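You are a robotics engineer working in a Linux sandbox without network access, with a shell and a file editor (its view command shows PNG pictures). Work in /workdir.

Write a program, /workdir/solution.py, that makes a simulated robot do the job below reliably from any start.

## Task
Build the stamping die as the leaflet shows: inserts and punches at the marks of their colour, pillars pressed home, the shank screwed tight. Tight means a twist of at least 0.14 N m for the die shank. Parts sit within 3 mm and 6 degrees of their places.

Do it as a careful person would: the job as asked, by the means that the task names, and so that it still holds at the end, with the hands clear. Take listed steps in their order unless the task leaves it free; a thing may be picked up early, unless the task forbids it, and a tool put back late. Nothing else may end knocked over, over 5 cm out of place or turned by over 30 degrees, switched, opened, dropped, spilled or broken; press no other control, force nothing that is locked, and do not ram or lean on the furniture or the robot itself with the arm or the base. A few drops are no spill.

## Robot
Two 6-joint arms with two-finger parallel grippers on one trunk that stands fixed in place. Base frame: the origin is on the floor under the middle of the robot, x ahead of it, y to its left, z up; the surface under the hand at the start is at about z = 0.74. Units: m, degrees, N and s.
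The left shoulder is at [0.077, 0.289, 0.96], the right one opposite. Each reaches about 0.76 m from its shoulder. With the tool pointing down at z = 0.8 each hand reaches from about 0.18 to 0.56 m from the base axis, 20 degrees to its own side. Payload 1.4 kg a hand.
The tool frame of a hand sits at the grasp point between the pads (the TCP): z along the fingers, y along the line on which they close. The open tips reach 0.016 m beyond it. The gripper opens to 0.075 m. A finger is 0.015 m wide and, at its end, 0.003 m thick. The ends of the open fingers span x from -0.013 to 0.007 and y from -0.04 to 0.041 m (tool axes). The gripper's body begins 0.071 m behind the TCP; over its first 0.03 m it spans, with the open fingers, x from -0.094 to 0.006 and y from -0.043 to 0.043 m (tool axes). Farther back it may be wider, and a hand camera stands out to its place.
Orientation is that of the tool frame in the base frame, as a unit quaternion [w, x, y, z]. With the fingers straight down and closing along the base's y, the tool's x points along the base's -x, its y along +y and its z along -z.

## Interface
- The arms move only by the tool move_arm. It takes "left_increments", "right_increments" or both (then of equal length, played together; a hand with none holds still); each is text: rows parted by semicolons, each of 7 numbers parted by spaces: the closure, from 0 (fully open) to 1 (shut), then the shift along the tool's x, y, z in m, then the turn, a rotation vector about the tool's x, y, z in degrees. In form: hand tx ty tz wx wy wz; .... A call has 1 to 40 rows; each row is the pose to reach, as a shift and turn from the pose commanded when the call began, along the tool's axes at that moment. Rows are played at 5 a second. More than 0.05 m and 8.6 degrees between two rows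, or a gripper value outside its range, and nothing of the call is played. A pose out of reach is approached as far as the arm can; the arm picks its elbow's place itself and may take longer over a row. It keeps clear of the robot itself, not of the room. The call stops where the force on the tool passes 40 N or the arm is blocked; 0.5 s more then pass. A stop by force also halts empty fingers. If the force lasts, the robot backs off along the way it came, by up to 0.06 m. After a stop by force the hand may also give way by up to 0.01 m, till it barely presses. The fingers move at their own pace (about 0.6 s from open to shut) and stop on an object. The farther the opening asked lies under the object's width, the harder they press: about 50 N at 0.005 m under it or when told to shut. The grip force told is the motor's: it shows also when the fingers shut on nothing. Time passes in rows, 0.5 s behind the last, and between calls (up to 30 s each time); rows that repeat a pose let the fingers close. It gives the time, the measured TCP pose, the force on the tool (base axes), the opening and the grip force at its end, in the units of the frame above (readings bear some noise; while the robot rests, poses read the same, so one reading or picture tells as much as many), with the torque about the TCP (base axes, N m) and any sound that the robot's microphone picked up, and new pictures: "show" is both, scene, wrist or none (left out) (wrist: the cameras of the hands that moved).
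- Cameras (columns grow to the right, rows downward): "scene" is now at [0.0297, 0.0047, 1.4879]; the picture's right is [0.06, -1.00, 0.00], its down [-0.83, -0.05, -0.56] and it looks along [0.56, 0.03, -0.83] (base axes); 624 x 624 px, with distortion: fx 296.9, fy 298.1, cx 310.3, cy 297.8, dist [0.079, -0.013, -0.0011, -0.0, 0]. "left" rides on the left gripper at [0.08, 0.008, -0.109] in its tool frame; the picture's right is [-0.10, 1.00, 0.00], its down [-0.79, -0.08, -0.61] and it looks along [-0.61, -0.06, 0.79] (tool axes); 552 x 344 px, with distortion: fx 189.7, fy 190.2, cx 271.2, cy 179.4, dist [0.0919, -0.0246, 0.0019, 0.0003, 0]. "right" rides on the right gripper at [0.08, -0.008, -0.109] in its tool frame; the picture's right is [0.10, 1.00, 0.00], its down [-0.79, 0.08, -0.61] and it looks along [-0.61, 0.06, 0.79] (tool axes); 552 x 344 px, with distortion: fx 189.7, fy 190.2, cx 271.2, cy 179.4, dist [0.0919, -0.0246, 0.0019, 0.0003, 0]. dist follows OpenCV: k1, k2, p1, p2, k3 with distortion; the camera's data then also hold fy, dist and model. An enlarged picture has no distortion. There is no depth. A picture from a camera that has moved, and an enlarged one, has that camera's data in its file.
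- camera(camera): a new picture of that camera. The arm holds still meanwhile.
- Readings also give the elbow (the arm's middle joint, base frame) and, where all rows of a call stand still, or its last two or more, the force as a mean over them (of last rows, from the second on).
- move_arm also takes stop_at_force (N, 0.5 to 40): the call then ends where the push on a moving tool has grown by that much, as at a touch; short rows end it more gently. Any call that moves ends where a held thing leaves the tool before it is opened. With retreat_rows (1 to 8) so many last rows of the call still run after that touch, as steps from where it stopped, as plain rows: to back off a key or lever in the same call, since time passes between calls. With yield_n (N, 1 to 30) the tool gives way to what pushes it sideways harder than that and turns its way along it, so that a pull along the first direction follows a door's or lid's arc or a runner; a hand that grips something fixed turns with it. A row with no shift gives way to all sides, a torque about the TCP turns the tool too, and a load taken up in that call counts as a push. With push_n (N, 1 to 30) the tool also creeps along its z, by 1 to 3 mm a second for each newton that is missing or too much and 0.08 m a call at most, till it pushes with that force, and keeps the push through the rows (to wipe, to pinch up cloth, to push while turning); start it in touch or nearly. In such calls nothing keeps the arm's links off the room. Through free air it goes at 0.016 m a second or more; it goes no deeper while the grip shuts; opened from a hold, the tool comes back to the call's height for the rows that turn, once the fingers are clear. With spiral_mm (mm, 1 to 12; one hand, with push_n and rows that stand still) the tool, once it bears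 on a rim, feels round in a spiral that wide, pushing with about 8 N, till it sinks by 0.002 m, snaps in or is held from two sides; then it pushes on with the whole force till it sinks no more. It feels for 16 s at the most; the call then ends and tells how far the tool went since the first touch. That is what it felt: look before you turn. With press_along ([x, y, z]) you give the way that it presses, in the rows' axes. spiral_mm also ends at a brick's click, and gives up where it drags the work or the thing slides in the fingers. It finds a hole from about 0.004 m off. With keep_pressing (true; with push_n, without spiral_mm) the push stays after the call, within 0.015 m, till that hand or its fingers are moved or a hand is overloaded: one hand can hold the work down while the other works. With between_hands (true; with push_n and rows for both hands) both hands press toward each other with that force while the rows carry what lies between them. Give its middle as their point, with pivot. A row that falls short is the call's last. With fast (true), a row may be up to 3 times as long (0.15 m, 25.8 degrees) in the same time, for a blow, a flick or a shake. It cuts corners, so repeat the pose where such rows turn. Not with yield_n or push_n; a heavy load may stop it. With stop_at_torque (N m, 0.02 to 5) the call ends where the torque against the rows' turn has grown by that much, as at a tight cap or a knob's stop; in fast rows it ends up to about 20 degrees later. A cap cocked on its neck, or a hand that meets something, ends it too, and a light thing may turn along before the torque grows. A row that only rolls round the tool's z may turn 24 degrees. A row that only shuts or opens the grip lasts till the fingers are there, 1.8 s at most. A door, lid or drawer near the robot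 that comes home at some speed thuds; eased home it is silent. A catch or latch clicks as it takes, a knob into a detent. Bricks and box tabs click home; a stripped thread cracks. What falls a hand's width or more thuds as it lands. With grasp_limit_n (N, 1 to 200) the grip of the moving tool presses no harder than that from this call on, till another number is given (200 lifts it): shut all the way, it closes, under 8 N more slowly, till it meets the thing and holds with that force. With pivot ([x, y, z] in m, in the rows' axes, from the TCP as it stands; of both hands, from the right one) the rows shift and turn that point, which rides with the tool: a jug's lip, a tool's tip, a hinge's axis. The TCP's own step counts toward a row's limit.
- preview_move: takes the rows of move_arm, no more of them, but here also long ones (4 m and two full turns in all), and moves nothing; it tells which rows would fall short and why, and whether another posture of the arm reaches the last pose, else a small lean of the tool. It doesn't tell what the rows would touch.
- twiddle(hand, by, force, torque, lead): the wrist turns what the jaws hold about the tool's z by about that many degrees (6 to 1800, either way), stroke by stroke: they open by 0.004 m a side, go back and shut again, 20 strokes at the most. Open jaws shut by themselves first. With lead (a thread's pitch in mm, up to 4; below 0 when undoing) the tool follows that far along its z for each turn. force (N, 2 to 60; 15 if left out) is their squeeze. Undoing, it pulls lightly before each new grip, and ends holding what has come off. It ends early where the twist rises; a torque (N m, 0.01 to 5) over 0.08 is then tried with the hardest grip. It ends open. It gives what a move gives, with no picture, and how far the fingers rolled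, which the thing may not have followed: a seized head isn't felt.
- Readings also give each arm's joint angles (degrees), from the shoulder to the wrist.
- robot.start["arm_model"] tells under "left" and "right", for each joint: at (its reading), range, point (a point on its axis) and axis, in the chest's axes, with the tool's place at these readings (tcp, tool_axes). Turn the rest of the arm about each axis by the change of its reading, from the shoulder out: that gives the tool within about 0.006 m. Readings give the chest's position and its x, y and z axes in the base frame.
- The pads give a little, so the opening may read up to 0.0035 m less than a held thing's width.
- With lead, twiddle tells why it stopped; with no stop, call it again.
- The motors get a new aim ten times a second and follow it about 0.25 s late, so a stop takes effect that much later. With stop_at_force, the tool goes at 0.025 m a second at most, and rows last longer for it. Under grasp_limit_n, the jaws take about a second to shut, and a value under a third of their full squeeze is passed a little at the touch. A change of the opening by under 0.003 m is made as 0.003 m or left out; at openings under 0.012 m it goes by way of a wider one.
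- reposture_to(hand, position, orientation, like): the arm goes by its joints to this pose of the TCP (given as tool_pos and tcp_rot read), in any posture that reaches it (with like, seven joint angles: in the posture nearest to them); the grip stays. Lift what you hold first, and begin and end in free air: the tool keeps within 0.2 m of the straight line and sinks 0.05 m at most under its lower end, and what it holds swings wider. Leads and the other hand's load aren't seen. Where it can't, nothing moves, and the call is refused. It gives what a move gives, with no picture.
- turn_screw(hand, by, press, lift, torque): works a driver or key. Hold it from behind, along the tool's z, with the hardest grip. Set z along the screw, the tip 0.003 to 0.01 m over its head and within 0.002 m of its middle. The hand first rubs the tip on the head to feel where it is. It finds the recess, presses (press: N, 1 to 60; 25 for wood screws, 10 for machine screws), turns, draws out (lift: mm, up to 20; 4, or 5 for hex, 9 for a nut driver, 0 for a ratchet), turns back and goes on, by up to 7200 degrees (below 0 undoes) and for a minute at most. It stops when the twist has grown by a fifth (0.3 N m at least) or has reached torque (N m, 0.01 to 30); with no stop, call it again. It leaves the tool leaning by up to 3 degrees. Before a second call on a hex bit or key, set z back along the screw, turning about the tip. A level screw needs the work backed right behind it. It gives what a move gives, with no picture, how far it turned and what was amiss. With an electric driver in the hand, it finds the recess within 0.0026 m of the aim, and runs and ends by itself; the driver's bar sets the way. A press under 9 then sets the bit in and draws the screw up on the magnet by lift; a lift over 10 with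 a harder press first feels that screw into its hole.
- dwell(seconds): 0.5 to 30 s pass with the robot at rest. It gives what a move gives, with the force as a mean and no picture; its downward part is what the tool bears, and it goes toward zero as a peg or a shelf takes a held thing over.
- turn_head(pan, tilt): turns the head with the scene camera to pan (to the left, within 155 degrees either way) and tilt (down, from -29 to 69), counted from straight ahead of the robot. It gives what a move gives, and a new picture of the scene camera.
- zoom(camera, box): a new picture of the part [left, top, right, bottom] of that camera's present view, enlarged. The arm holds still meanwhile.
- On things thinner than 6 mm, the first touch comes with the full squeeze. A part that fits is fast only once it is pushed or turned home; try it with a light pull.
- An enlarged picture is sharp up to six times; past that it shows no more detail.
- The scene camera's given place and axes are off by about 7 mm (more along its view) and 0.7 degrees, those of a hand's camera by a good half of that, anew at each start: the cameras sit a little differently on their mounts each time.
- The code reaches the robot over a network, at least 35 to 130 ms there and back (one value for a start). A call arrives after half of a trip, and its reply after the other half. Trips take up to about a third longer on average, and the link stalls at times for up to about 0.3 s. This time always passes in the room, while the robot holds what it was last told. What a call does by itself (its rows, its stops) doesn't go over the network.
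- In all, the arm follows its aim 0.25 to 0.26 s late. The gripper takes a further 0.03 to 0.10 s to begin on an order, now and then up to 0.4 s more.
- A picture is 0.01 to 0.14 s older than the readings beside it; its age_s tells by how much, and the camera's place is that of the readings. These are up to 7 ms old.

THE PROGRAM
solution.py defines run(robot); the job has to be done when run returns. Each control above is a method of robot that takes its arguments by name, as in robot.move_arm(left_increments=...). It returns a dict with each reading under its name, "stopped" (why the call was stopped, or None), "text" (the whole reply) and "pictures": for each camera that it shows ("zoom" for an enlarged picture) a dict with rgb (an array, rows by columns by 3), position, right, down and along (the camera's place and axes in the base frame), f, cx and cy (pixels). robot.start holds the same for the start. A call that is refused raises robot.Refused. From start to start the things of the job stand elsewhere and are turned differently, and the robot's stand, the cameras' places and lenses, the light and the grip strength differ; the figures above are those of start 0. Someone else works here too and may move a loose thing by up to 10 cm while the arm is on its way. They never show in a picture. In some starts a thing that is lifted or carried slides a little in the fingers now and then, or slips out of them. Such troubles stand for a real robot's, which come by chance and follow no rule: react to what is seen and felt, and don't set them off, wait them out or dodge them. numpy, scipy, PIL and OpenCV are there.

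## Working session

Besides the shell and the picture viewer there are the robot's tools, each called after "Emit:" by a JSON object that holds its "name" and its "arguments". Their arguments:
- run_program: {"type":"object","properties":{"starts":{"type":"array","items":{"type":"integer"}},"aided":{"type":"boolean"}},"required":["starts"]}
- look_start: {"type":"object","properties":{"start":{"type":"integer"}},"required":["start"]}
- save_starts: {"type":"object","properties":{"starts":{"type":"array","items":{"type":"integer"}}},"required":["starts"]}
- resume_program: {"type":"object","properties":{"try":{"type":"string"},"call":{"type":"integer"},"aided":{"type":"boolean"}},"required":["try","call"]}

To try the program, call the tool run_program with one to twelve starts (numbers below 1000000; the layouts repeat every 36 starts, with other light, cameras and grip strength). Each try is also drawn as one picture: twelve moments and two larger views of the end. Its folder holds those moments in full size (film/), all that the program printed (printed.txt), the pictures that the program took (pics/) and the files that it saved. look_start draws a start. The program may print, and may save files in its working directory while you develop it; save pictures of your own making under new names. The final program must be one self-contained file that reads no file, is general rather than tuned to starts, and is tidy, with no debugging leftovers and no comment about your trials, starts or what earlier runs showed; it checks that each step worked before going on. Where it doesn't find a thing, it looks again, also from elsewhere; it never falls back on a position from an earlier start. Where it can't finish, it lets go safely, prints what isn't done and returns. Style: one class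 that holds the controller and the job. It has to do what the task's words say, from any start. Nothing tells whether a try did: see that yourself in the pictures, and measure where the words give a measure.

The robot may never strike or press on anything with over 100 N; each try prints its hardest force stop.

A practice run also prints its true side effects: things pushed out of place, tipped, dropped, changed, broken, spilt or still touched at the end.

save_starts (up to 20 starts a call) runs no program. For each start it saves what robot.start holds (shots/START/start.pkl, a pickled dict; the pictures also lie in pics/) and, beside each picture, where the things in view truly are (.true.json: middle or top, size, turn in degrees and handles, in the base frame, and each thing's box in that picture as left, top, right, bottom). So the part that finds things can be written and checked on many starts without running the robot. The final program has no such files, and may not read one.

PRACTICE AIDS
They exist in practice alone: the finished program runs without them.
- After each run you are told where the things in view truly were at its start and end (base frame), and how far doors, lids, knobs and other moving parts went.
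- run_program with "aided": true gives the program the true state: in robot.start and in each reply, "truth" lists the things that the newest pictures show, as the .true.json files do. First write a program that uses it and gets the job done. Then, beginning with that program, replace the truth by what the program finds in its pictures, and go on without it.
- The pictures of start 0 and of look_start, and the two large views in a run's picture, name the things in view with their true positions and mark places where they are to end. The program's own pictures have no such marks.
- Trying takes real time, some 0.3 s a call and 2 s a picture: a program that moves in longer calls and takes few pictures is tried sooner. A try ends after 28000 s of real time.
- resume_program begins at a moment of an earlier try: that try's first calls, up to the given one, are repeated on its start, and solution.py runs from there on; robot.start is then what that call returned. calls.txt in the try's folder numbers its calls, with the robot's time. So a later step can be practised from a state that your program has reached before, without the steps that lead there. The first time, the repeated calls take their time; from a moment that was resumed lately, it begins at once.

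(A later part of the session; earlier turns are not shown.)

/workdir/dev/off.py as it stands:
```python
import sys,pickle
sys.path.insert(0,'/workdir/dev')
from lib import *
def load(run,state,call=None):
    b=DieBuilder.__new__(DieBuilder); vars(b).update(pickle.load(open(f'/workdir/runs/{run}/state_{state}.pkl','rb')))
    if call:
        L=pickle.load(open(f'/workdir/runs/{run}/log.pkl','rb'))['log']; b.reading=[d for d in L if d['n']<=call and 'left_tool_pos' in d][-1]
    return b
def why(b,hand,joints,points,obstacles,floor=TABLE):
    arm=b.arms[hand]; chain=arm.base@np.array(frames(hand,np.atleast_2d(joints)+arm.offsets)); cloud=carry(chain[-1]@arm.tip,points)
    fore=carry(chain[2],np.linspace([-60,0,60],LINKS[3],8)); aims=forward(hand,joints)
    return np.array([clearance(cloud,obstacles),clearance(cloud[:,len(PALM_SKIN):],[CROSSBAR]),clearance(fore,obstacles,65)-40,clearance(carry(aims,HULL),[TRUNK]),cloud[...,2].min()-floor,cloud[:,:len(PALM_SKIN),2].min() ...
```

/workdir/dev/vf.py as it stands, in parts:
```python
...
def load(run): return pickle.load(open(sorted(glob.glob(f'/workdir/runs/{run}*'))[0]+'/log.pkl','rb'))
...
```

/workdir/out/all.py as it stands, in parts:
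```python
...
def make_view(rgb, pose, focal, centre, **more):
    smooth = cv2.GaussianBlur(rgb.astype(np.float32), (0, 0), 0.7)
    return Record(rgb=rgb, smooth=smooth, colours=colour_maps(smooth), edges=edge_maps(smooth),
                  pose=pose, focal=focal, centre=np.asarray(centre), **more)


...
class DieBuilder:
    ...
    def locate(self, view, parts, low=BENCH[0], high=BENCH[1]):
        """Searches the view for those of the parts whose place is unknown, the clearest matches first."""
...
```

Emit:
{"name": "run_program", "arguments": {"starts": [87,88,184,182,161,121,116,120,147,181,149,150]}}

```text
start 87: the simulator could not run this start; take another

start 88: the program ran to its end; ended at 1586 s after 762 calls; force stops 0; side effects: none; picture: runs/054_start88/film.png
truly, at the start (base frame, m): die shoe middle [0.399, 0.07, 0.752], turned 127.0 degrees; strip guide middle [0.284, 0.217, 0.754], turned 165.0 degrees; die spring middle [0.342, -0.238, 0.756], turned 62.0 degrees; bronze bush middle [0.6, -0.462, 0.751], turned -26.0 degrees; strip guide middle [0.599, 0.368, 0.754], turned -69.0 degrees; die spring middle [0.266, -0.189, 0.756], turned -105.0 degrees; bronze bush middle [0.695, -0.319, 0.751], turned 46.0 degrees; pilot insert middle [0.466, -0.222, 0.752], turned -46.0 degrees; pilot punch middle [0.54, -0.282, 0.778], turned -90.0 degrees; slot insert middle [0.565, -0.043, 0.752], turned -105.0 degrees; slot punch middle [0.54, -0.199, 0.779], turned -90.0 degrees; form insert middle [0.465, -0.31, 0.752], turned 119.0 degrees; form punch middle [0.54, -0.324, 0.778], turned -90.0 degrees; parting insert middle [0.373, -0.176, 0.752], turned 87.0 degrees; parting punch middle [0.54, -0.24,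 0.778], turned -90.0 degrees; stripper plate middle [0.405, 0.424, 0.745], turned 94.0 degrees
truly, at the end (base frame, m): die shoe middle [0.349, 0.004, 0.752], turned 127.0 degrees; strip guide middle [0.367, 0.017, 0.762], turned 127.0 degrees; die spring middle [0.388, -0.049, 0.802], turned -173.0 degrees; bronze bush middle [0.31, 0.057, 0.829], turned 36.0 degrees; strip guide middle [0.332, -0.01, 0.762], turned 127.0 degrees; die spring middle [0.309, 0.057, 0.802], turned -161.0 degrees; bronze bush middle [0.389, -0.049, 0.829], turned 9.0 degrees; pilot insert middle [0.372, -0.027, 0.76], turned 127.0 degrees; pilot punch middle [0.373, -0.027, 0.81], turned -53.0 degrees; slot punch middle [0.358, -0.006, 0.81], turned -53.0 degrees; form insert middle [0.341, 0.015, 0.76], turned -53.0 degrees; form punch middle [0.342, 0.014, 0.81], turned 126.0 degrees; parting insert middle [0.325, 0.035, 0.76], turned 127.0 degrees; parting punch middle [0.326, 0.036, 0.81], turned -53.0 degrees; stripper plate middle [0.349, 0.004, 0.781], turned -53.0 degrees; punch plate middle [0.349, 0.004, 0.827], turned -53.0 degrees
The die is built.
[762 t1586 f457] real 1949 cpu 124

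start 184: the program ran to its end; ended at 1661 s after 785 calls; force stops 0; side effects: none; picture: runs/054_start184/film.png
truly, at the start (base frame, m): die shoe middle [0.367, 0.081, 0.752], turned 172.0 degrees; strip guide middle [0.365, 0.432, 0.754], turned 163.0 degrees; die spring middle [0.392, -0.234, 0.756], turned 60.0 degrees; bronze bush middle [0.408, -0.408, 0.751], turned 53.0 degrees; strip guide middle [0.574, 0.165, 0.754], turned 115.0 degrees; die spring middle [0.426, -0.048, 0.756], turned -4.0 degrees; bronze bush middle [0.227, -0.113, 0.751], turned 85.0 degrees; pilot insert middle [0.267, -0.264, 0.752], turned 112.0 degrees; pilot punch middle [0.49, -0.232, 0.778], turned -90.0 degrees; slot insert middle [0.273, -0.01, 0.752], turned 160.0 degrees; slot punch middle [0.49, -0.149, 0.779], turned -90.0 degrees; form insert middle [0.43, -0.144, 0.752], turned 30.0 degrees; form punch middle [0.49, -0.274, 0.778], turned -90.0 degrees; parting insert middle [0.295, -0.135, 0.752], turned -55.0 degrees; parting punch middle [0.49, -0.19, 0.778], turned -90.0 degrees; stripper plate middle [0.226, 0.285, 0.745], turned -99.0 degrees
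truly, at the end (base frame, m): die shoe middle [0.305, 0.039, 0.752], turned 173.0 degrees; strip guide middle [0.303, 0.017, 0.762], turned 173.0 degrees; die spring middle [0.239, 0.047, 0.802], turned 106.0 degrees; bronze bush middle [0.24, 0.048, 0.829], turned 136.0 degrees; strip guide middle [0.308, 0.061, 0.762], turned 173.0 degrees; die spring middle [0.37, 0.031, 0.802], turned 4.0 degrees; bronze bush middle [0.371, 0.031, 0.829], turned -31.0 degrees; pilot insert middle [0.344, 0.035, 0.76], turned 173.0 degrees; pilot punch middle [0.344, 0.035, 0.81], turned 173.0 degrees; slot insert middle [0.319, 0.038, 0.76], turned 173.0 degrees; slot punch middle [0.318, 0.038, 0.81], turned 173.0 degrees; form insert middle [0.292, 0.041, 0.76], turned -7.0 degrees; form punch middle [0.292, 0.041, 0.81], turned 173.0 degrees; parting insert middle [0.267, 0.044, 0.76], turned -7.0 degrees; parting punch middle [0.267, 0.044, 0.81], turned 173.0 degrees; stripper plate middle [0.306, 0.039, 0.781], turned 173.0 degrees
The die is built.
[785 t1661 f460] real 1922 cpu 133

start 182: the program ran to its end; ended at 1502 s after 718 calls; force stops 0; side effects: none; picture: runs/054_start182/film.png
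truly, at the start (base frame, m): die shoe middle [0.394, -0.091, 0.752], turned -152.0 degrees; strip guide middle [0.367, 0.328, 0.754], turned 21.0 degrees; die spring middle [0.212, -0.097, 0.756], turned 116.0 degrees; bronze bush middle [0.534, -0.489, 0.751], turned -148.0 degrees; strip guide middle [0.517, 0.379, 0.754], turned 35.0 degrees; die spring middle [0.186, -0.377, 0.756], turned 72.0 degrees; bronze bush middle [0.361, -0.235, 0.751], turned -85.0 degrees; pilot insert middle [0.29, -0.342, 0.752], turned 110.0 degrees; pilot punch middle [0.44, -0.382, 0.778], turned -90.0 degrees; slot insert middle [0.174, -0.193, 0.752], turned -74.0 degrees; slot punch middle [0.44, -0.299, 0.779], turned -90.0 degrees; form insert middle [0.291, -0.29, 0.752], turned -144.0 degrees; form punch middle [0.44, -0.424, 0.778], turned -90.0 degrees; parting insert middle [0.236, -0.314, 0.752], turned 97.0 degrees; parting punch middle [0.44, -0.34, 0.778], turned -90.0 degrees; stripper plate middle [0.214, 0.161, 0.745], turned 72.0 degrees
truly, at the end (base frame, m): die shoe middle [0.353, -0.04, 0.752], turned -152.0 degrees; strip guide middle [0.343, -0.021, 0.762], turned 27.0 degrees; die spring middle [0.411, -0.01, 0.802], turned -70.0 degrees; bronze bush middle [0.294, -0.071, 0.829], turned -177.0 degrees; strip guide middle [0.363, -0.06, 0.762], turned 28.0 degrees; bronze bush middle [0.411, -0.01, 0.829], turned -61.0 degrees; pilot insert middle [0.387, -0.022, 0.76], turned -153.0 degrees; pilot punch middle [0.388, -0.023, 0.81], turned 27.0 degrees; slot insert middle [0.364, -0.034, 0.76], turned -153.0 degrees; slot punch middle [0.364, -0.034, 0.81], turned -153.0 degrees; form insert middle [0.341, -0.046, 0.76], turned -152.0 degrees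; form punch middle [0.341, -0.047, 0.81], turned 28.0 degrees; parting insert middle [0.318, -0.058, 0.76], turned -152.0 degrees; parting punch middle [0.318, -0.059, 0.81], turned 28.0 degrees; stripper plate middle [0.353, -0.041, 0.781], turned 28.0 degrees; punch plate middle [0.352, -0.041, 0.827], turned 27.0 degrees
The die is built.
[718 t1502 f457] real 1852 cpu 138

start 161: the program ran to its end; ended at 1744 s after 864 calls; force stops 0; side effects: none; picture: runs/054_start161/film.png
truly, at the start (base frame, m): die shoe middle [0.515, 0.146, 0.752], turned 15.0 degrees; strip guide middle [0.494, 0.312, 0.754], turned -129.0 degrees; die spring middle [0.365, -0.25, 0.756], turned -107.0 degrees; bronze bush middle [0.723, -0.072, 0.751], turned -72.0 degrees; strip guide middle [0.377, 0.147, 0.754], turned 83.0 degrees; die spring middle [0.276, -0.124, 0.756], turned 117.0 degrees; bronze bush middle [0.712, 0.049, 0.751], turned -124.0 degrees; pilot insert middle [0.404, -0.074, 0.752], turned 107.0 degrees; pilot punch middle [0.54, -0.132, 0.778], turned -90.0 degrees; slot insert middle [0.306, 0.019, 0.752], turned -28.0 degrees; slot punch middle [0.54, -0.049, 0.779], turned -90.0 degrees; form insert middle [0.448, -0.177, 0.752], turned -77.0 degrees; form punch middle [0.54, -0.174, 0.778], turned -90.0 degrees; parting insert middle [0.389, 0.021, 0.752], turned 29.0 degrees; parting punch middle [0.54, -0.09, 0.778], turned -90.0 degrees; stripper plate middle [0.376, 0.397, 0.745], turned -112.0 degrees
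truly, at the end (base frame, m): die shoe middle [0.343, 0.025, 0.752], turned 16.0 degrees; strip guide middle [0.337, 0.045, 0.762], turned -164.0 degrees; die spring middle [0.406, 0.042, 0.802], turned -72.0 degrees; strip guide middle [0.349, 0.003, 0.762], turned -164.0 degrees; die spring middle [0.279, 0.007, 0.802], turned 144.0 degrees; bronze bush middle [0.28, 0.006, 0.829], turned 149.0 degrees; pilot insert middle [0.305, 0.014, 0.76], turned 16.0 degrees; pilot punch middle [0.305, 0.014, 0.81], turned -164.0 degrees; slot insert middle [0.33, 0.021, 0.76], turned 16.0 degrees; form insert middle [0.355, 0.028, 0.76], turned -164.0 degrees; form punch middle [0.356, 0.028, 0.81], turned -164.0 degrees; parting insert middle [0.381, 0.035, 0.76], turned -164.0 degrees; stripper plate middle [0.344, 0.025, 0.781], turned -164.0 degrees; punch plate middle [0.344, 0.024, 0.827], turned -164.0 degrees; top plate middle [0.343, 0.025, 0.851], turned 15.0 degrees; guide pillar middle [0.28, 0.007, 0.806], turned -58.0 degrees
The die is built.
[864 t1744 f538] real 1975 cpu 135

start 121: the simulator could not run this start; take another

start 116: the program ran to its end; ended at 1567 s after 745 calls; force stops 0; side effects: none; picture: runs/054_start116/film.png
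truly, at the start (base frame, m): die shoe middle [0.306, 0.149, 0.752], turned 173.0 degrees; strip guide middle [0.552, 0.46, 0.754], turned -128.0 degrees; die spring middle [0.402, 0.262, 0.756], turned 61.0 degrees; bronze bush middle [0.261, -0.142, 0.751], turned 108.0 degrees; strip guide middle [0.461, 0.633, 0.754], turned 159.0 degrees; die spring middle [0.247, -0.199, 0.756], turned 58.0 degrees; bronze bush middle [0.583, -0.153, 0.751], turned -98.0 degrees; pilot insert middle [0.365, -0.107, 0.752], turned -25.0 degrees; pilot punch middle [0.49, -0.132, 0.778], turned -90.0 degrees; slot insert middle [0.372, 0.05, 0.752], turned -55.0 degrees; slot punch middle [0.49, -0.049, 0.779], turned -90.0 degrees; form insert middle [0.399, -0.028, 0.752], turned 82.0 degrees; form punch middle [0.49, -0.174, 0.778], turned -90.0 degrees; parting insert middle [0.223, -0.021, 0.752], turned 68.0 degrees; parting punch middle [0.49, -0.09, 0.778], turned -90.0 degrees; stripper plate middle [0.264, 0.58, 0.745], turned -97.0 degrees
truly, at the end (base frame, m): die shoe middle [0.295, 0.042, 0.752], turned 173.0 degrees; strip guide middle [0.297, 0.065, 0.762], turned 173.0 degrees; die spring middle [0.36, 0.034, 0.802], turned 22.0 degrees; bronze bush middle [0.36, 0.034, 0.829], turned 135.0 degrees; strip guide middle [0.292, 0.02, 0.762], turned 173.0 degrees; bronze bush middle [0.229, 0.05, 0.829], turned -59.0 degrees; pilot insert middle [0.333, 0.038, 0.76], turned -7.0 degrees; pilot punch middle [0.334, 0.037, 0.81], turned 173.0 degrees; slot insert middle [0.308, 0.041, 0.76], turned -6.0 degrees; slot punch middle [0.308, 0.04, 0.81], turned 173.0 degrees; form insert middle [0.282, 0.044, 0.76], turned -6.0 degrees; form punch middle [0.282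, 0.044, 0.81], turned 173.0 degrees; parting insert middle [0.256, 0.047, 0.76], turned -7.0 degrees; parting punch middle [0.256, 0.047, 0.81], turned 173.0 degrees; stripper plate middle [0.296, 0.042, 0.781], turned 173.0 degrees; punch plate middle [0.295, 0.042, 0.827], turned 173.0 degrees
The die is built.
[745 t1567 f442] real 1901 cpu 116

start 120: the program ran to its end; ended at 1419 s after 729 calls; force stops 0; side effects: none; picture: runs/054_start120/film.png
truly, at the start (base frame, m): die shoe middle [0.414, 0.11, 0.752], turned -89.0 degrees; strip guide middle [0.26, 0.232, 0.754], turned -129.0 degrees; die spring middle [0.264, 0.115, 0.756], turned 18.0 degrees; bronze bush middle [0.289, -0.047, 0.751], turned 55.0 degrees; strip guide middle [0.545, 0.322, 0.754], turned -126.0 degrees; die spring middle [0.327, 0.071, 0.756], turned -55.0 degrees; bronze bush middle [0.356, -0.28, 0.751], turned 111.0 degrees; pilot insert middle [0.239, -0.121, 0.752], turned -178.0 degrees; pilot punch middle [0.49, -0.232, 0.778], turned -90.0 degrees; slot insert middle [0.26, 0.024, 0.752], turned 49.0 degrees; slot punch middle [0.49, -0.149, 0.779], turned -90.0 degrees; form insert middle [0.415, -0.285, 0.752], turned 167.0 degrees; form punch middle [0.49, -0.274, 0.778], turned -90.0 degrees; parting insert middle [0.334, -0.128, 0.752], turned -125.0 degrees; parting punch middle [0.49, -0.19, 0.778], turned -90.0 degrees; stripper plate middle [0.234, 0.391, 0.745], turned -104.0 degrees
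truly, at the end (base frame, m): die shoe middle [0.349, 0.018, 0.752], turned -89.0 degrees; strip guide middle [0.327, 0.018, 0.762], turned 91.0 degrees; die spring middle [0.349, 0.084, 0.802], turned 113.0 degrees; bronze bush middle [0.349, 0.084, 0.829], turned 129.0 degrees; strip guide middle [0.371, 0.018, 0.762], turned 91.0 degrees; die spring middle [0.349, -0.048, 0.802], turned -72.0 degrees; bronze bush middle [0.349, -0.048, 0.829], turned 151.0 degrees; pilot insert middle [0.349, 0.057, 0.76], turned -90.0 degrees; pilot punch middle [0.349, 0.056, 0.81], turned -90.0 degrees; slot insert middle [0.349, 0.032, 0.76], turned 90.0 degrees; slot punch middle [0.349, 0.03, 0.81], turned -90.0 degrees; form insert middle [0.349, 0.005, 0.76], turned -89.0 degrees; form punch middle [0.35, 0.004, 0.81], turned -90.0 degrees; parting insert middle [0.35, -0.021, 0.76], turned -89.0 degrees; parting punch middle [0.35, -0.022, 0.81], turned -90.0 degrees; stripper plate middle [0.349, 0.018, 0.781], turned 91.0 degrees
The die is built.
[729 t1419 f423] real 1819 cpu 113

start 147: the program did not end by itself; ended at 122 s after 40 calls; force stops 0; side effects: none; picture: runs/054_start147/film.png
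truly, at the start (base frame, m): die shoe middle [0.454, -0.01, 0.752], turned -83.0 degrees; strip guide middle [0.446, 0.175, 0.754], turned 155.0 degrees; die spring middle [0.626, -0.225, 0.756], turned 119.0 degrees; bronze bush middle [0.622, -0.336, 0.751], turned 124.0 degrees; strip guide middle [0.582, 0.358, 0.754], turned 50.0 degrees; die spring middle [0.277, -0.053, 0.756], turned 137.0 degrees; bronze bush middle [0.236, -0.373, 0.751], turned -6.0 degrees; pilot insert middle [0.268, -0.186, 0.752], turned 170.0 degrees; pilot punch middle [0.49, -0.332, 0.778], turned -90.0 degrees; slot insert middle [0.385, -0.161, 0.752], turned -89.0 degrees; slot punch middle [0.49, -0.249, 0.779], turned -90.0 degrees; form insert middle [0.287, -0.31, 0.752], turned 125.0 degrees; form punch middle [0.49, -0.374, 0.778], turned -90.0 degrees; parting insert middle [0.423, -0.223, 0.752], turned 49.0 degrees; parting punch middle [0.49, -0.29, 0.778], turned -90.0 degrees; stripper plate middle [0.296, 0.107, 0.745], turned -64.0 degrees
truly, at the end (base frame, m): die shoe middle [0.454, -0.01, 0.752], turned -83.0 degrees; strip guide middle [0.446, 0.175, 0.754], turned 155.0 degrees; die spring middle [0.626, -0.225, 0.756], turned 119.0 degrees; bronze bush middle [0.622, -0.336, 0.751], turned 124.0 degrees; strip guide middle [0.582, 0.358, 0.754], turned 50.0 degrees; die spring middle [0.277, -0.053, 0.756], turned 137.0 degrees; bronze bush middle [0.236, -0.373, 0.751], turned -6.0 degrees; pilot insert middle [0.268, -0.186, 0.752], turned 170.0 degrees; pilot punch middle [0.49, -0.332, 0.778], turned -90.0 degrees; slot insert middle [0.385, -0.161, 0.752], turned -89.0 degrees; slot punch middle [0.49, -0.249, 0.779], turned -90.0 degrees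; form insert middle [0.287, -0.31, 0.752], turned 125.0 degrees; form punch middle [0.49, -0.374, 0.778], turned -90.0 degrees; parting insert middle [0.423, -0.223, 0.752], turned 49.0 degrees; parting punch middle [0.49, -0.29, 0.778], turned -90.0 degrees; stripper plate middle [0.296, 0.107, 0.745], turned -64.0 degrees

start 181: the simulator could not run this start; take another

start 149: the program ran to its end; ended at 1578 s after 774 calls; force stops 0; side effects: none; picture: runs/054_start149/film.png
truly, at the start (base frame, m): die shoe middle [0.284, 0.072, 0.752], turned 92.0 degrees; strip guide middle [0.527, 0.334, 0.754], turned -126.0 degrees; die spring middle [0.391, -0.103, 0.756], turned -97.0 degrees; bronze bush middle [0.458, -0.074, 0.751], turned 30.0 degrees; strip guide middle [0.538, 0.483, 0.754], turned 20.0 degrees; die spring middle [0.534, -0.482, 0.756], turned -9.0 degrees; bronze bush middle [0.257, -0.387, 0.751], turned 125.0 degrees; pilot insert middle [0.305, -0.273, 0.752], turned -78.0 degrees; pilot punch middle [0.49, -0.332, 0.778], turned -90.0 degrees; slot insert middle [0.303, -0.078, 0.752], turned 166.0 degrees; slot punch middle [0.49, -0.249, 0.779], turned -90.0 degrees; form insert middle [0.567, -0.332, 0.752], turned -148.0 degrees; form punch middle [0.49, -0.374, 0.778], turned -90.0 degrees; parting insert middle [0.354, -0.241, 0.752], turned 121.0 degrees; parting punch middle [0.49, -0.29, 0.778], turned -90.0 degrees; stripper plate middle [0.286, 0.322, 0.745], turned 96.0 degrees
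truly, at the end (base frame, m): die shoe middle [0.303, 0.038, 0.752], turned 92.0 degrees; strip guide middle [0.325, 0.038, 0.762], turned 92.0 degrees; die spring middle [0.305, -0.028, 0.802], turned -71.0 degrees; strip guide middle [0.281, 0.037, 0.762], turned -88.0 degrees; die spring middle [0.3, 0.103, 0.802], turned 152.0 degrees; bronze bush middle [0.301, 0.103, 0.829], turned -110.0 degrees; pilot insert middle [0.305, -0.002, 0.76], turned 92.0 degrees; pilot punch middle [0.304, -0.002, 0.81], turned 92.0 degrees; slot insert middle [0.304, 0.024, 0.76], turned 92.0 degrees; slot punch middle [0.303, 0.024, 0.81], turned -88.0 degrees; form insert middle [0.303, 0.05, 0.76], turned -88.0 degrees; form punch middle [0.302, 0.05, 0.81], turned 92.0 degrees; parting insert middle [0.302, 0.077, 0.76], turned -88.0 degrees; parting punch middle [0.302, 0.076, 0.81], turned 92.0 degrees; stripper plate middle [0.303, 0.037, 0.781], turned 92.0 degrees; punch plate middle [0.303, 0.037, 0.827], turned -88.0 degrees
The die is built.
[774 t1578 f538] real 1900 cpu 131

start 150: the program ran to its end; ended at 1587 s after 760 calls; force stops 0; side effects: none; picture: runs/054_start150/film.png
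truly, at the start (base frame, m): die shoe middle [0.323, 0.212, 0.752], turned 124.0 degrees; strip guide middle [0.663, 0.499, 0.754], turned -124.0 degrees; die spring middle [0.225, 0.073, 0.756], turned 98.0 degrees; bronze bush middle [0.344, -0.06, 0.751], turned 9.0 degrees; strip guide middle [0.525, 0.143, 0.754], turned -78.0 degrees; die spring middle [0.3, -0.275, 0.756], turned -36.0 degrees; bronze bush middle [0.453, -0.352, 0.751], turned 92.0 degrees; pilot insert middle [0.304, -0.172, 0.752], turned 87.0 degrees; pilot punch middle [0.49, -0.182, 0.778], turned -90.0 degrees; slot insert middle [0.469, 0.117, 0.752], turned 146.0 degrees; slot punch middle [0.49, -0.099, 0.779], turned -90.0 degrees; form insert middle [0.366, -0.11, 0.752], turned -13.0 degrees; form punch middle [0.49, -0.224, 0.778], turned -90.0 degrees; parting insert middle [0.399, -0.013, 0.752], turned -139.0 degrees; parting punch middle [0.49, -0.14, 0.778], turned -90.0 degrees; stripper plate middle [0.249, 0.487, 0.745], turned -86.0 degrees
truly, at the end (base frame, m): die shoe middle [0.298, 0.046, 0.752], turned 123.0 degrees; strip guide middle [0.28, 0.033, 0.762], turned 123.0 degrees; die spring middle [0.335, -0.01, 0.802], turned 65.0 degrees; bronze bush middle [0.334, -0.01, 0.829], turned 92.0 degrees; strip guide middle [0.317, 0.058, 0.762], turned -57.0 degrees; bronze bush middle [0.262, 0.1, 0.829], turned 161.0 degrees; pilot insert middle [0.319, 0.013, 0.76], turned 123.0 degrees; pilot punch middle [0.32, 0.012, 0.81], turned -57.0 degrees; slot insert middle [0.306, 0.035, 0.76], turned 123.0 degrees; slot punch middle [0.305, 0.034, 0.81], turned -57.0 degrees; form insert middle [0.291, 0.057, 0.76], turned 123.0 degrees; form punch middle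 [0.291, 0.056, 0.81], turned -57.0 degrees; parting insert middle [0.276, 0.078, 0.76], turned -57.0 degrees; parting punch middle [0.277, 0.078, 0.81], turned -57.0 degrees; stripper plate middle [0.298, 0.045, 0.781], turned 123.0 degrees; punch plate middle [0.298, 0.045, 0.827], turned 123.0 degrees
The die is built.
[760 t1587 f446] real 1812 cpu 118
```

```bash
cd /workdir; ls -d runs/05[2-4]*; for s in 147 87 121 181; do echo == $s; ls runs/054_start$s 2>/dev/null | tr '\n' ' '; tail -5 runs/054_start$s/printed.txt; tail -3 runs/054_start$s/trace.txt;  tail -2 runs/054_start$s/calls.txt | cut -c1-200; done; free -m; df -h /workdir | tail -1; du -sh runs; cat /sys/fs/cgroup/memory.max /sys/fs/cgroup/memory.peak /sys/fs/cgroup/memory.events 2>/dev/null; dev/sm 054 200 8
```

```text
runs/054_start116
runs/054_start120
runs/054_start121
runs/054_start147
runs/054_start149
runs/054_start150
runs/054_start161
runs/054_start181
runs/054_start182
runs/054_start184
runs/054_start87
runs/054_start88
== 147
calls.txt film film.png pics printed.txt solution.py trace.txt [32 t106 f105] travel   [-0.1 -0.4  0.2] 
[35 t115 f109] travel   [ 0.4 -1.7  0.2] 
[37 t122 f112] travel   [ 0.4  0.5 -1.8] 
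39 122.2 s zoom
40 122.4 s zoom
== 87
pics printed.txt solution.py state_42.pkl trace.txt [50 t164 f189] glide   [-1.1  0.8 -2.2]  41.4
[50 t164 f189] landing guide [404. 500. 740.] [30. 49. 83. 46. -0.  0.]
[52 t178 f189] travel   [-1.7  0.9 -1.8] 
== 121
pics printed.txt solution.py state_45.pkl trace.txt [53 t186 f185] free_hands
[56 t186 f213] review [] [] [ 0.2 -0.2 -0.6  0.1 -0.   0. ] s0.91 28
[56 t186 f213] shoe_way [243. 148.] [280.  60.] 1.91 []
== 181
pics printed.txt solution.py state_43.pkl trace.txt [77 t220 f230] glide   [0.5 0.8 0.7] C 72.3
[79 t230 f230] travel   [-0.6 -0.9  0.6] 
[79 t230 f230] free_hands
               total        used        free      shared  buff/cache   available
Mem:            3984         374        3617          13         233        3610
Swap:              0           0           0
/dev/vda        252G   37G   45G  46% /
35G	runs
== 054_start116 The die is built. [745 t1567 f442] real 1901 cpu 116 
== 054_start120 The die is built. [729 t1419 f423] real 1819 cpu 113 
[163] enter yellow insert right [-2. 1.5 0. ]
== 054_start121 
[49] !! find_closely the grey insert is not where it was
== 054_start147 
== 054_start149 The die is built. [774 t1578 f538] real 1900 cpu 131 
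[109] TEXT move_arm stopped in row 5 (right hand): the held thing left the tool; the commanded pose is now the measured one
[175] TEXT move_arm stopped in row 1 (right hand): the held thing left the tool; the commanded pose is now the measured one
[379] TEXT move_arm stopped in row 10 (right hand): the held thing left the tool; the commanded pose is now the measured one
== 054_start150 The die is built. [760 t1587 f446] real 1812 cpu 118 
[530] TEXT move_arm stopped in row 5 (right hand): the held thing left the tool; the commanded pose is now the measured one
== 054_start161 The die is built. [864 t1744 f538] real 1975 cpu 135 
[192] !! grasp the fingers missed the yellow insert
[532] plan_pickup holder twist_for None
[547] shove holder [566. 645.]
== 054_start181 
[59] !! find_closely the yellow insert is not where it was
[73] TEXT move_arm stopped in row 6 (left hand): the held thing left the tool; the commanded pose is now the measured one
== 054_start182 The die is built. [718 t1502 f457] real 1852 cpu 138 
[8] overlook ['yellow insert'] ['pillar', 'pillar', 'red punch', 'yellow punch', 'blue punch', 'grey punch', 'shank']
[45] overlook ['spring', 'yellow insert'] ['pillar', 'pillar', 'red punch', 'yellow punch', 'blue punch', 'grey punch', 'shank']
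[88] plan_pickup yellow insert twist_for [ 0. 0. -15.]
[264] plan_pickup stripper twist_for None
[279] shove stripper [216. 152.]
== 054_start184 The die is built. [785 t1661 f460] real 1922 cpu 133 
[305] plan_pickup stripper twist_for None
[318] shove stripper [237. 298.]
[604] TEXT move_arm stopped in row 4 (left hand): the held thing left the tool; the commanded pose is now the measured one
== 054_start87 
== 054_start88 The die is built. [762 t1586 f457] real 1949 cpu 124 
[306] !! find_closely the spring is not where it was
[510] enter yellow punch right [-3.3 -0. -0.7]
[559] enter blue punch right [-3.4 -0. -0.4]tail: cannot open 'runs/054_start87/calls.txt' for reading: No such file or directory
tail: cannot open 'runs/054_start121/calls.txt' for reading: No such file or directory
tail: cannot open 'runs/054_start181/calls.txt' for reading: No such file or directory
```

```bash
dmesg 2>/dev/null | grep -i -E "oom|killed" | tail -8; cd /workdir/dev; cat > mem.py <<'E'
import resource,tracemalloc
def rss(t): print(t,resource.getrusage(resource.RUSAGE_SELF).ru_maxrss//1024,'MB',flush=True)
rss('start')
from vf import *
import off, harness, lib
lib.align=harness._align
rss('import')
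run=sys.argv[1]
d=sorted(glob.glob(f'/workdir/runs/{run}*'))[0]
st=min(int(s.split('_')[-1][:-4]) for s in glob.glob(d+'/state_*')); b=off.load(d.split('/')[-1],st); rss('state'); print(os.path.getsize(d+f'/state_{st}.pkl')//2**20,'MB state')
v=b.scene; print({k:(np.asarray(x).nbytes//2**20,np.asarray(x).dtype) for k,x in vars(v).items() if k in('rgb','smooth','colours','edges','news','soft')})
b.parts=[p for p in b.parts if p.state!='racked']; b.clutter=None; b.failures=0
for p in b.parts: p.pose=None
tracemalloc.start(); b.locate(v,b.parts); print(tracemalloc.get_traced_memory()[1]//2**20); rss('locate')
tracemalloc.reset_peak(); make_view(v.rgb,v.pose,v.focal,v.centre); print(tracemalloc.get_traced_memory()[1]//2**20)
E
python3 mem.py 054_start116; du -sh /workdir/runs/054_start116; ls -la /workdir/runs/054_start116 | head -8
```

```text
start 12 MB
import 94 MB
state 178 MB
84 MB state
{'rgb': (2, dtype('uint8')), 'smooth': (11, dtype('float32')), 'colours': (31, dtype('float32')), 'edges': (31, dtype('float32')), 'news': (3, dtype('float32'))}
99
locate 294 MB
145
2.1G	/workdir/runs/054_start116
total 2082408
drwxr-xr-x   4 agent agent     4096 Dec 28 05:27 .
drwxr-xr-x 135 agent agent     4096 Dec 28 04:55 ..
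-rw-r--r--   1 agent agent    15264 Jan  1  1970 calls.txt
drwxr-xr-x   2 agent agent     4096 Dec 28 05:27 film
-rw-r--r--   1 agent agent  1193131 Jan  1  1970 film.png
-rw-r--r--   1 agent agent 13038641 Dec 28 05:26 log.pkl
drwxr-xr-x   2 agent agent    12288 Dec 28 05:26 pics
```

```bash
cd /workdir; find runs -name 'state_*.pkl' -size +20M \( -path 'runs/051*' -o -path 'runs/054*' \) | grep -v -E "054_start(88|161)/" | xargs rm; du -sh runs; dev/tg 054_start88 470 570 200; dev/tg 054_start161 170 215 200
```

```text
9.6G	runs
[471 t1068 f412] find_closely yellow punch [ 543.8 -178.7 745.3] [0.87]
[476 t1075 f412] grasp yellow punch w 18.0
[479 t1084 f415] see_grip [-1. 0. -1.1 -0.1 -0.9 0.1] s0.84 [-2.5 0. -4. -0.1 2.2 0.1] s0.81 [-4.9 -0. -4.5 -0.1 -1. 0.1] s0.61
[514 t1131 f416] press yellow punch True '' 4.0 [ 2.6 -1.3 3.4]
[519 t1137 f418] seated yellow punch True [-0. 0.2 2.8 -0.1 -0.1 -0. ] s0.91
[519 t1137 f418] == STEP fit_part 15 True fail 0
[522 t1148 f419] find_closely blue punch [ 547.9 -309.7 744.8] [0.84]
[526 t1154 f419] grasp blue punch w 18.0
[531 t1170 f422] see_grip [ 0.9 0.6 -0.6 -0. -1.4 0. ] s0.91 [-0.9 0.3 -3.4 -0. 1.4 -0. ] s0.83 [-3.7 0.3 -4.2 -0. -1.7 0. ] s0.63
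[563 t1214 f423] press blue punch True '' 4.0 [ 4.7 -2.9 1.8]
[568 t1220 f425] seated blue punch True [ 0. -0.2 1.7 0. 0.1 -0.2] s0.89
[568 t1220 f425] == STEP fit_part 16 True fail 0
[570 t1226 f426] find_closely grey punch [ 545.2 -219.4 744.9] [0.73]
[176 t450 f253] press red insert True '' 4.0 [ 1.1 -1.9 0.1]
[181 t455 f255] seated red insert True [-0.2 0.2 0.2 -0.1 -0.1 0. ] s0.88
[181 t455 f255] == STEP fit_part 0 True fail 0
[187 t477 f258] find_closely yellow insert [443.2 179.3 741.4] [0.87, 0.87, 0.87]
[192 t484 f258] !! grasp the fingers missed the yellow insert
[192 t484 f258] TROUBLE the fingers missed the yellow insert.
[200 t497 f287] review [] [] [-3.4 1.1 6.2 -0.4 -0.1 0.1] s0.82 29
[203 t513 f303] find_closely yellow insert [371. 192.8 741.9] [0.88, 0.88, 0.89, 0.88, 0.49, 0.57, 0.5, 0.57, 0.55, 0.5, 0.61, 0.49, 0.48, 0.55, 0.34, 0.54]
[206 t520 f303] grasp yellow insert w 24.1
[209 t526 f306] see_grip [-1.1 -0.3 0.2 0. 0.3 -0.1] s0.90 [-1.5 -0.4 -4.3 0. -0.3 -0. ] s0.86 [-3.2 -0.8 -6.3 0.1 -0.1 0. ] s0.65
[215 t534 f307] press yellow insert True '' 4.0 [-0.6 0.5 0.1]
```

```bash
cd /workdir; ALL=1 dev/tg 054_start88 479 564 120 | grep -v -E "see_|lean" | awk '{$2="";$3=""; printf "%s;", $0} END{print ""}' | sed 's/glide //g; s/  */ /g'; grep -h " enter " runs/054_start88/trace.txt | cut -d' ' -f5- | tr '\n' ';'; grep -h "seated.*punch" runs/054_start*/trace.txt | cut -d' ' -f5- | head -12
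```

```text
[480 [ 0.4 -1.3 0.5] 172.4;[481 [-1.1 -0.1 -0.2] 166.8;[482 [-0.7 0.1 0.7] 167.6;[483 [0.3 0.4 7.1] C 160.0;[484 [ 1.5 -0.2 -2.4] C 160.6;[485 [ 1.5 -0.4 -2.5] 160.5;[486 [ 1.4 -0.3 -1.2] 161.9;[487 [ 1.6 -0.3 -0.2] 162.8;[488 [ 1.5 -0.4 -0.4] 162.6;[489 [ 1.4 -0.7 7.5] C 160.5;[490 [-0.1 -0.3 -0.8] C 162.6;[491 [1.3 0.8 7.2] C 160.2;[492 [-0.4 0. -1.6] C 161.6;[493 [0.4 0.7 0.6] 163.8;[494 [-0.5 0.5 -0.1] 163.1;[495 [ 0.6 -0.3 7.2] C 160.1;[496 [-1.5 -0.7 -0.3] C 162.8;[497 [0.1 0.3 0.4] 163.6;[498 [0.3 0.6 7. ] C 160.0;[499 [ 1.4 -2.5 -0.5] C 162.4;[500 [ 1.5 -2. -0.2] 162.8;[501 [ 1.5 -1.9 -0.7] 162.3;[502 [ 1.3 -1.6 -0.5] 162.5;[503 [ 1.2 -1.8 -0.7] 162.3;[504 [ 1.1 -1.7 -0.8] 162.2;[505 [ 1.1 -1. 7.4] C 160.3;[506 [-2.1 1.6 2.2] C 165.6;[507 [-1.5 1.9 2.2] 165.5;[508 [-1.5 0.4 -1. ] 162.3;[509 [-1. 0.6 0.8] 164.1;[510 [-0.1 -0.3 2.7] C 155.6;[510 enter yellow punch right [-3.3 -0. -0.7];[511 [-1.1 1.9 1.4] C 121.3;[512 [0.9 1.1 4.1] C 113.1;[512 enter yellow punch right [-0. 0. 0.];[513 [1. 1.1 3.8] C 112.8;[514 press yellow punch True '' 4.0 [ 2.6 -1.3 3.4];[517 [-0.1 -0.2 0.1] 158.0;[519 seated yellow punch True [-0. 0.2 2.8 -0.1 -0.1 -0. ] s0.91;[519 == STEP fit_part 15 True fail 0;[521 travel [0.7 2. 0.9];[522 find_closely blue punch [ 547.9 -309.7 744.8] [0.84];[523 [-1.1 1.4 2.3] 95.6;[524 [-0.1 1.4 -0.3] 77.1;[525 [-0.5 0.2 -0.6] 76.7;[526 grasp blue punch w 18.0;[527 [ 1. -0.4 -0.3] 126.3;[527 take blue punch right cost 1.01 tilt 5 open 37;[530 travel [-0.6 1.9 0.7];[532 [-1.5 0.3 -0.4] 171.0;[533 [-0.8 -0.4 -0.6] 165.8;[534 [0.9 0.4 0.1] 166.5;[535 [ 0.6 0.1 -0.8] 165.6;[536 [-1.4 1.2 10.3] C 162.7;[537 [-1.8 0.9 2. ] C 167.7;[538 [0.9 1.2 0.2] 165.9;[539 [ 0.1 -1.2 -0.2] 165.5;[540 [ 0.6 -0.7 2.1] 167.8;[541 [-0.5 0.8 10.2] C 162.6;[542 [-1.6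 0.6 -0.8] C 164.9;[543 [-1.3 1. -0.7] 164.9;[544 [-0. 0.3 -0.2] 165.5;[545 [-0.7 -0.1 10.4] C 162.8;[546 [-2.1 -0.7 -1.1] C 164.7;[547 [-0.6 -0.2 0.6] 166.5;[548 [-0.9 -0. 10.3] C 162.7;[549 [-1.5 -1.1 -0.4] C 165.3;[550 [-1.4 -1.6 -0.7] 165.0;[551 [ 0.6 -0.5 -0.1] 165.6;[552 [-0.2 1.3 10.2] C 162.6;[553 [0.4 0.5 1.5] C 167.2;[554 [-0.1 1.6 0.3] 166.0;[555 [ 0.3 -0.7 -0.3] 165.3;[556 [-1.3 0.6 10.6] C 163.0;[557 [-0.2 0.4 1.1] C 167.1;[558 [-0.4 0.5 1. ] 167.1;[559 [ 0.9 -0.6 1.6] C 154.1;[559 enter blue punch right [-3.4 -0. -0.4];[560 [ 0.2 1.6 -0. ] C 119.4;[561 [1.8 0.5 2.6] C 111.1;[561 enter blue punch right [0. 0. 0.];[562 [1.5 0.6 2.2] C 110.6;[563 press blue punch True '' 4.0 [ 4.7 -2.9 1.8];
red insert right [ 0. -0.  0.];yellow insert left [0. 0. 0.];blue insert right [0. 0. 0.];grey insert right [-0.  0.  0.];guide left [0. 0. 0.];guide left [-0.  0.  0.];pillar right [-0. -0.  0.];pillar right [-0.  0.  0.];stripper left [-0.  0.  0.];spring right [-0.  0.  0.];spring right [-0.  0.  0.];bush right [-0.  0. -0.];bush right [0. 0. 0.];holder left [ 0. -0.  0.];holder left [ 0. -0.  0.];red punch right [ 0. -0.  0.];red punch right [ 0. -0.  0.];yellow punch right [-3.3 -0.  -0.7];yellow punch right [-0.  0.  0.];blue punch right [-3.4 -0.  -0.4];blue punch right [0. 0. 0.];grey punch right [-0.  0.  0.];grey punch right [-0.  0.  0.];top plate left [0. 0. 0.];shank right [0. 0. 0.];red punch True [ 0.2 -0.2  0.5  0.1  0.2 -0. ] s0.78
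yellow punch True [ 0.1  0.3  0.5 -0.2  0.1  0. ] s0.77
blue punch True [ 0.1 -0.3  0.7  0.2  0.1 -0.1] s0.86
grey punch True [ 0.2 -0.2  0.7  0.2  0.1  0. ] s0.89
red punch True [ 0.2  0.3  0.3 -0.2  0.1  0. ] s0.74
yellow punch True [ 0.1 -0.4 -0.3  0.3  0.1  0. ] s0.70
blue punch True [ 0.4  0.1  0.7 -0.1  0.3 -0. ] s0.77
grey punch True [ 0.4  0.2  1.  -0.2  0.3 -0. ] s0.74
red punch True [-0.3  0.4  0.4 -0.2 -0.2 -0.1] s0.76
yellow punch True [ 0.3 -0.1  0.4  0.   0.2 -0. ] s0.81
blue punch True [-0.2  0.2  0.  -0.1 -0.   0. ] s0.82
grey punch True [-0.1 -0.   0.4  0.  -0.1 -0. ] s0.81
```

```bash
cd /workdir; ALL=1 dev/tg 054_start88 430 600 200 | grep -E "see_|seated|take"; ALL=1 dev/tg 054_start88 0 60 200 | grep weed; cd dev; python3 vf.py 054_start88 l 408 430 | cut -c1-120; python3 vf.py 054_start88 413 416 420 423
```

```text
[442 t1010 f399] see_die [ 1.5 -0.1 0.1 -0.1 0.4 0.2] s0.69
[442 t1010 f402] seated holder True [-0.2 0.4 -0.5 -0.1 0.2 -0.1] s0.59 [-0.4 0.4 -8.2 -0.1 0.3 -0.2] s0.60 [ -0.8 0.4 -17.8 -0.1 0.5 -0.1] s0.59
[454 t1039 f405] take red punch right cost 0.99 tilt 5 open 37
[457 t1046 f408] see_grip [-2.8 -0. -0.1 0. 1.7 -0. ] s0.90 [-3.5 0. -4.5 0. 1.4 -0. ] s0.88 [-6.3 0. -5.3 0. -1.4 -0. ] s0.67
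[457 t1046 f409] see_die [ 1.4 0. -0.2 0.7 -0.2 0.1] s0.79
[469 t1063 f410] see_die [ 0.6 -0.2 -0.1 0.8 0.1 0.1] s0.78
[469 t1063 f411] seated red punch True [-0.4 0.3 1. -0.2 -0.4 -0.1] s0.89
[477 t1078 f412] take yellow punch right cost 0.69 tilt 10 open 37
[479 t1084 f415] see_grip [-1. 0. -1.1 -0.1 -0.9 0.1] s0.84 [-2.5 0. -4. -0.1 2.2 0.1] s0.81 [-4.9 -0. -4.5 -0.1 -1. 0.1] s0.61
[479 t1084 f416] see_die [ 1.1 -0.3 -0. 0.7 -0.3 0.2] s0.77
[519 t1137 f417] see_die [-0.6 -0.7 0.2 0.8 -0.2 0.1] s0.73
[519 t1137 f418] seated yellow punch True [-0. 0.2 2.8 -0.1 -0.1 -0. ] s0.91
[527 t1157 f419] take blue punch right cost 1.01 tilt 5 open 37
[531 t1170 f422] see_grip [ 0.9 0.6 -0.6 -0. -1.4 0. ] s0.91 [-0.9 0.3 -3.4 -0. 1.4 -0. ] s0.83 [-3.7 0.3 -4.2 -0. -1.7 0. ] s0.63
[531 t1170 f423] see_die [ 0.3 -0.7 0.2 0.8 -0.4 -0.1] s0.72
[568 t1220 f424] see_die [-2.6 -0.9 0.4 0.8 -0.1 -0.2] s0.70
[568 t1220 f425] seated blue punch True [ 0. -0.2 1.7 0. 0.1 -0.2] s0.89
[574 t1234 f426] take grey punch right cost 0.72 tilt 10 open 37
[577 t1241 f429] see_grip [-1.8 0. -1.9 -0.1 0.9 0.2] s0.94 [-1.8 -0. -6.3 -0. 0.8 0.1] s0.87 [-5.3 -0. -4.8 -0. -1.6 0.1] s0.44
[577 t1241 f430] see_die [ 1.4 -0.4 -0. 0.8 -0.2 0.3] s0.68
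[591 t1260 f431] see_die [-0.8 -0.2 0.8 0.9 -0.2 -0. ] s0.71
[591 t1260 f432] seated grey punch True [-0.5 0.2 0.1 -0.1 -0.4 -0. ] s0.89
[40 t130 f123] weed_sightings 15 1.7 [0.92, 0.83, 0.82, 0.68, 0.68]
408 call 457 right see_die shoe 15 0.79 [ 1.4   0.04 -0.15  0.71 -0.15  0.09]
409 call 469 right see_die shoe 15 0.78 [ 0.56 -0.2  -0.13  0.8   0.09  0.11]
410 call 469 right seated red punch 1 0.89 [-0.42  0.35  1.   -0.2  -0.36 -0.06]
411 call 471 right find_closely yellow punch 1 0.87 [-3.22  2.34  0.29  0.04 -0.12  0.16]
412 call 479 right see_grip yellow punch 1 0.84 [-1.03  0.   -1.13 -0.09 -0.93  0.13]
413 call 479 right see_grip yellow punch 1 0.81 [-2.52  0.   -4.01 -0.09  2.17  0.11]
414 call 479 right see_grip yellow punch 1 0.61 [-4.91 -0.   -4.47 -0.07 -1.    0.1 ]
415 call 479 right see_die shoe 16 0.77 [ 1.13 -0.28 -0.02  0.68 -0.27  0.17]
416 call 519 right see_die shoe 16 0.73 [-0.61 -0.72  0.22  0.8  -0.25  0.09]
417 call 519 right seated yellow punch 1 0.91 [-0.05  0.24  2.75 -0.11 -0.12 -0.03]
418 call 522 right find_closely blue punch 1 0.84 [ 2.05  3.43 -0.16 -0.09 -0.01 -0.23]
419 call 531 right see_grip blue punch 1 0.91 [ 0.88  0.61 -0.59 -0.04 -1.44  0.  ]
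420 call 531 right see_grip blue punch 1 0.83 [-0.92  0.32 -3.45 -0.02  1.42 -0.02]
421 call 531 right see_grip blue punch 1 0.63 [-3.69  0.29 -4.2  -0.04 -1.67  0.  ]
422 call 531 right see_die shoe 17 0.72 [ 0.31 -0.71  0.19  0.81 -0.37 -0.07]
423 call 568 right see_die shoe 17 0.7 [-2.64 -0.87  0.37  0.8  -0.13 -0.23]
424 call 568 right seated blue punch 1 0.89 [ 0.02 -0.2   1.74  0.03  0.08 -0.16]
425 call 570 right find_closely grey punch 1 0.73 [-4.49  2.5  -0.07  0.23 -0.12  0.35]
426 call 577 right see_grip grey punch 1 0.94 [-1.82  0.   -1.86 -0.11  0.95  0.16]
427 call 577 right see_grip grey punch 1 0.87 [-1.84 -0.   -6.29 -0.05  0.82  0.08]
428 call 577 right see_grip grey punch 1 0.44 [-5.29 -0.   -4.82 -0.05 -1.6   0.08]
429 call 577 right see_die shoe 18 0.68 [ 1.43 -0.43 -0.04  0.78 -0.2   0.35]
```

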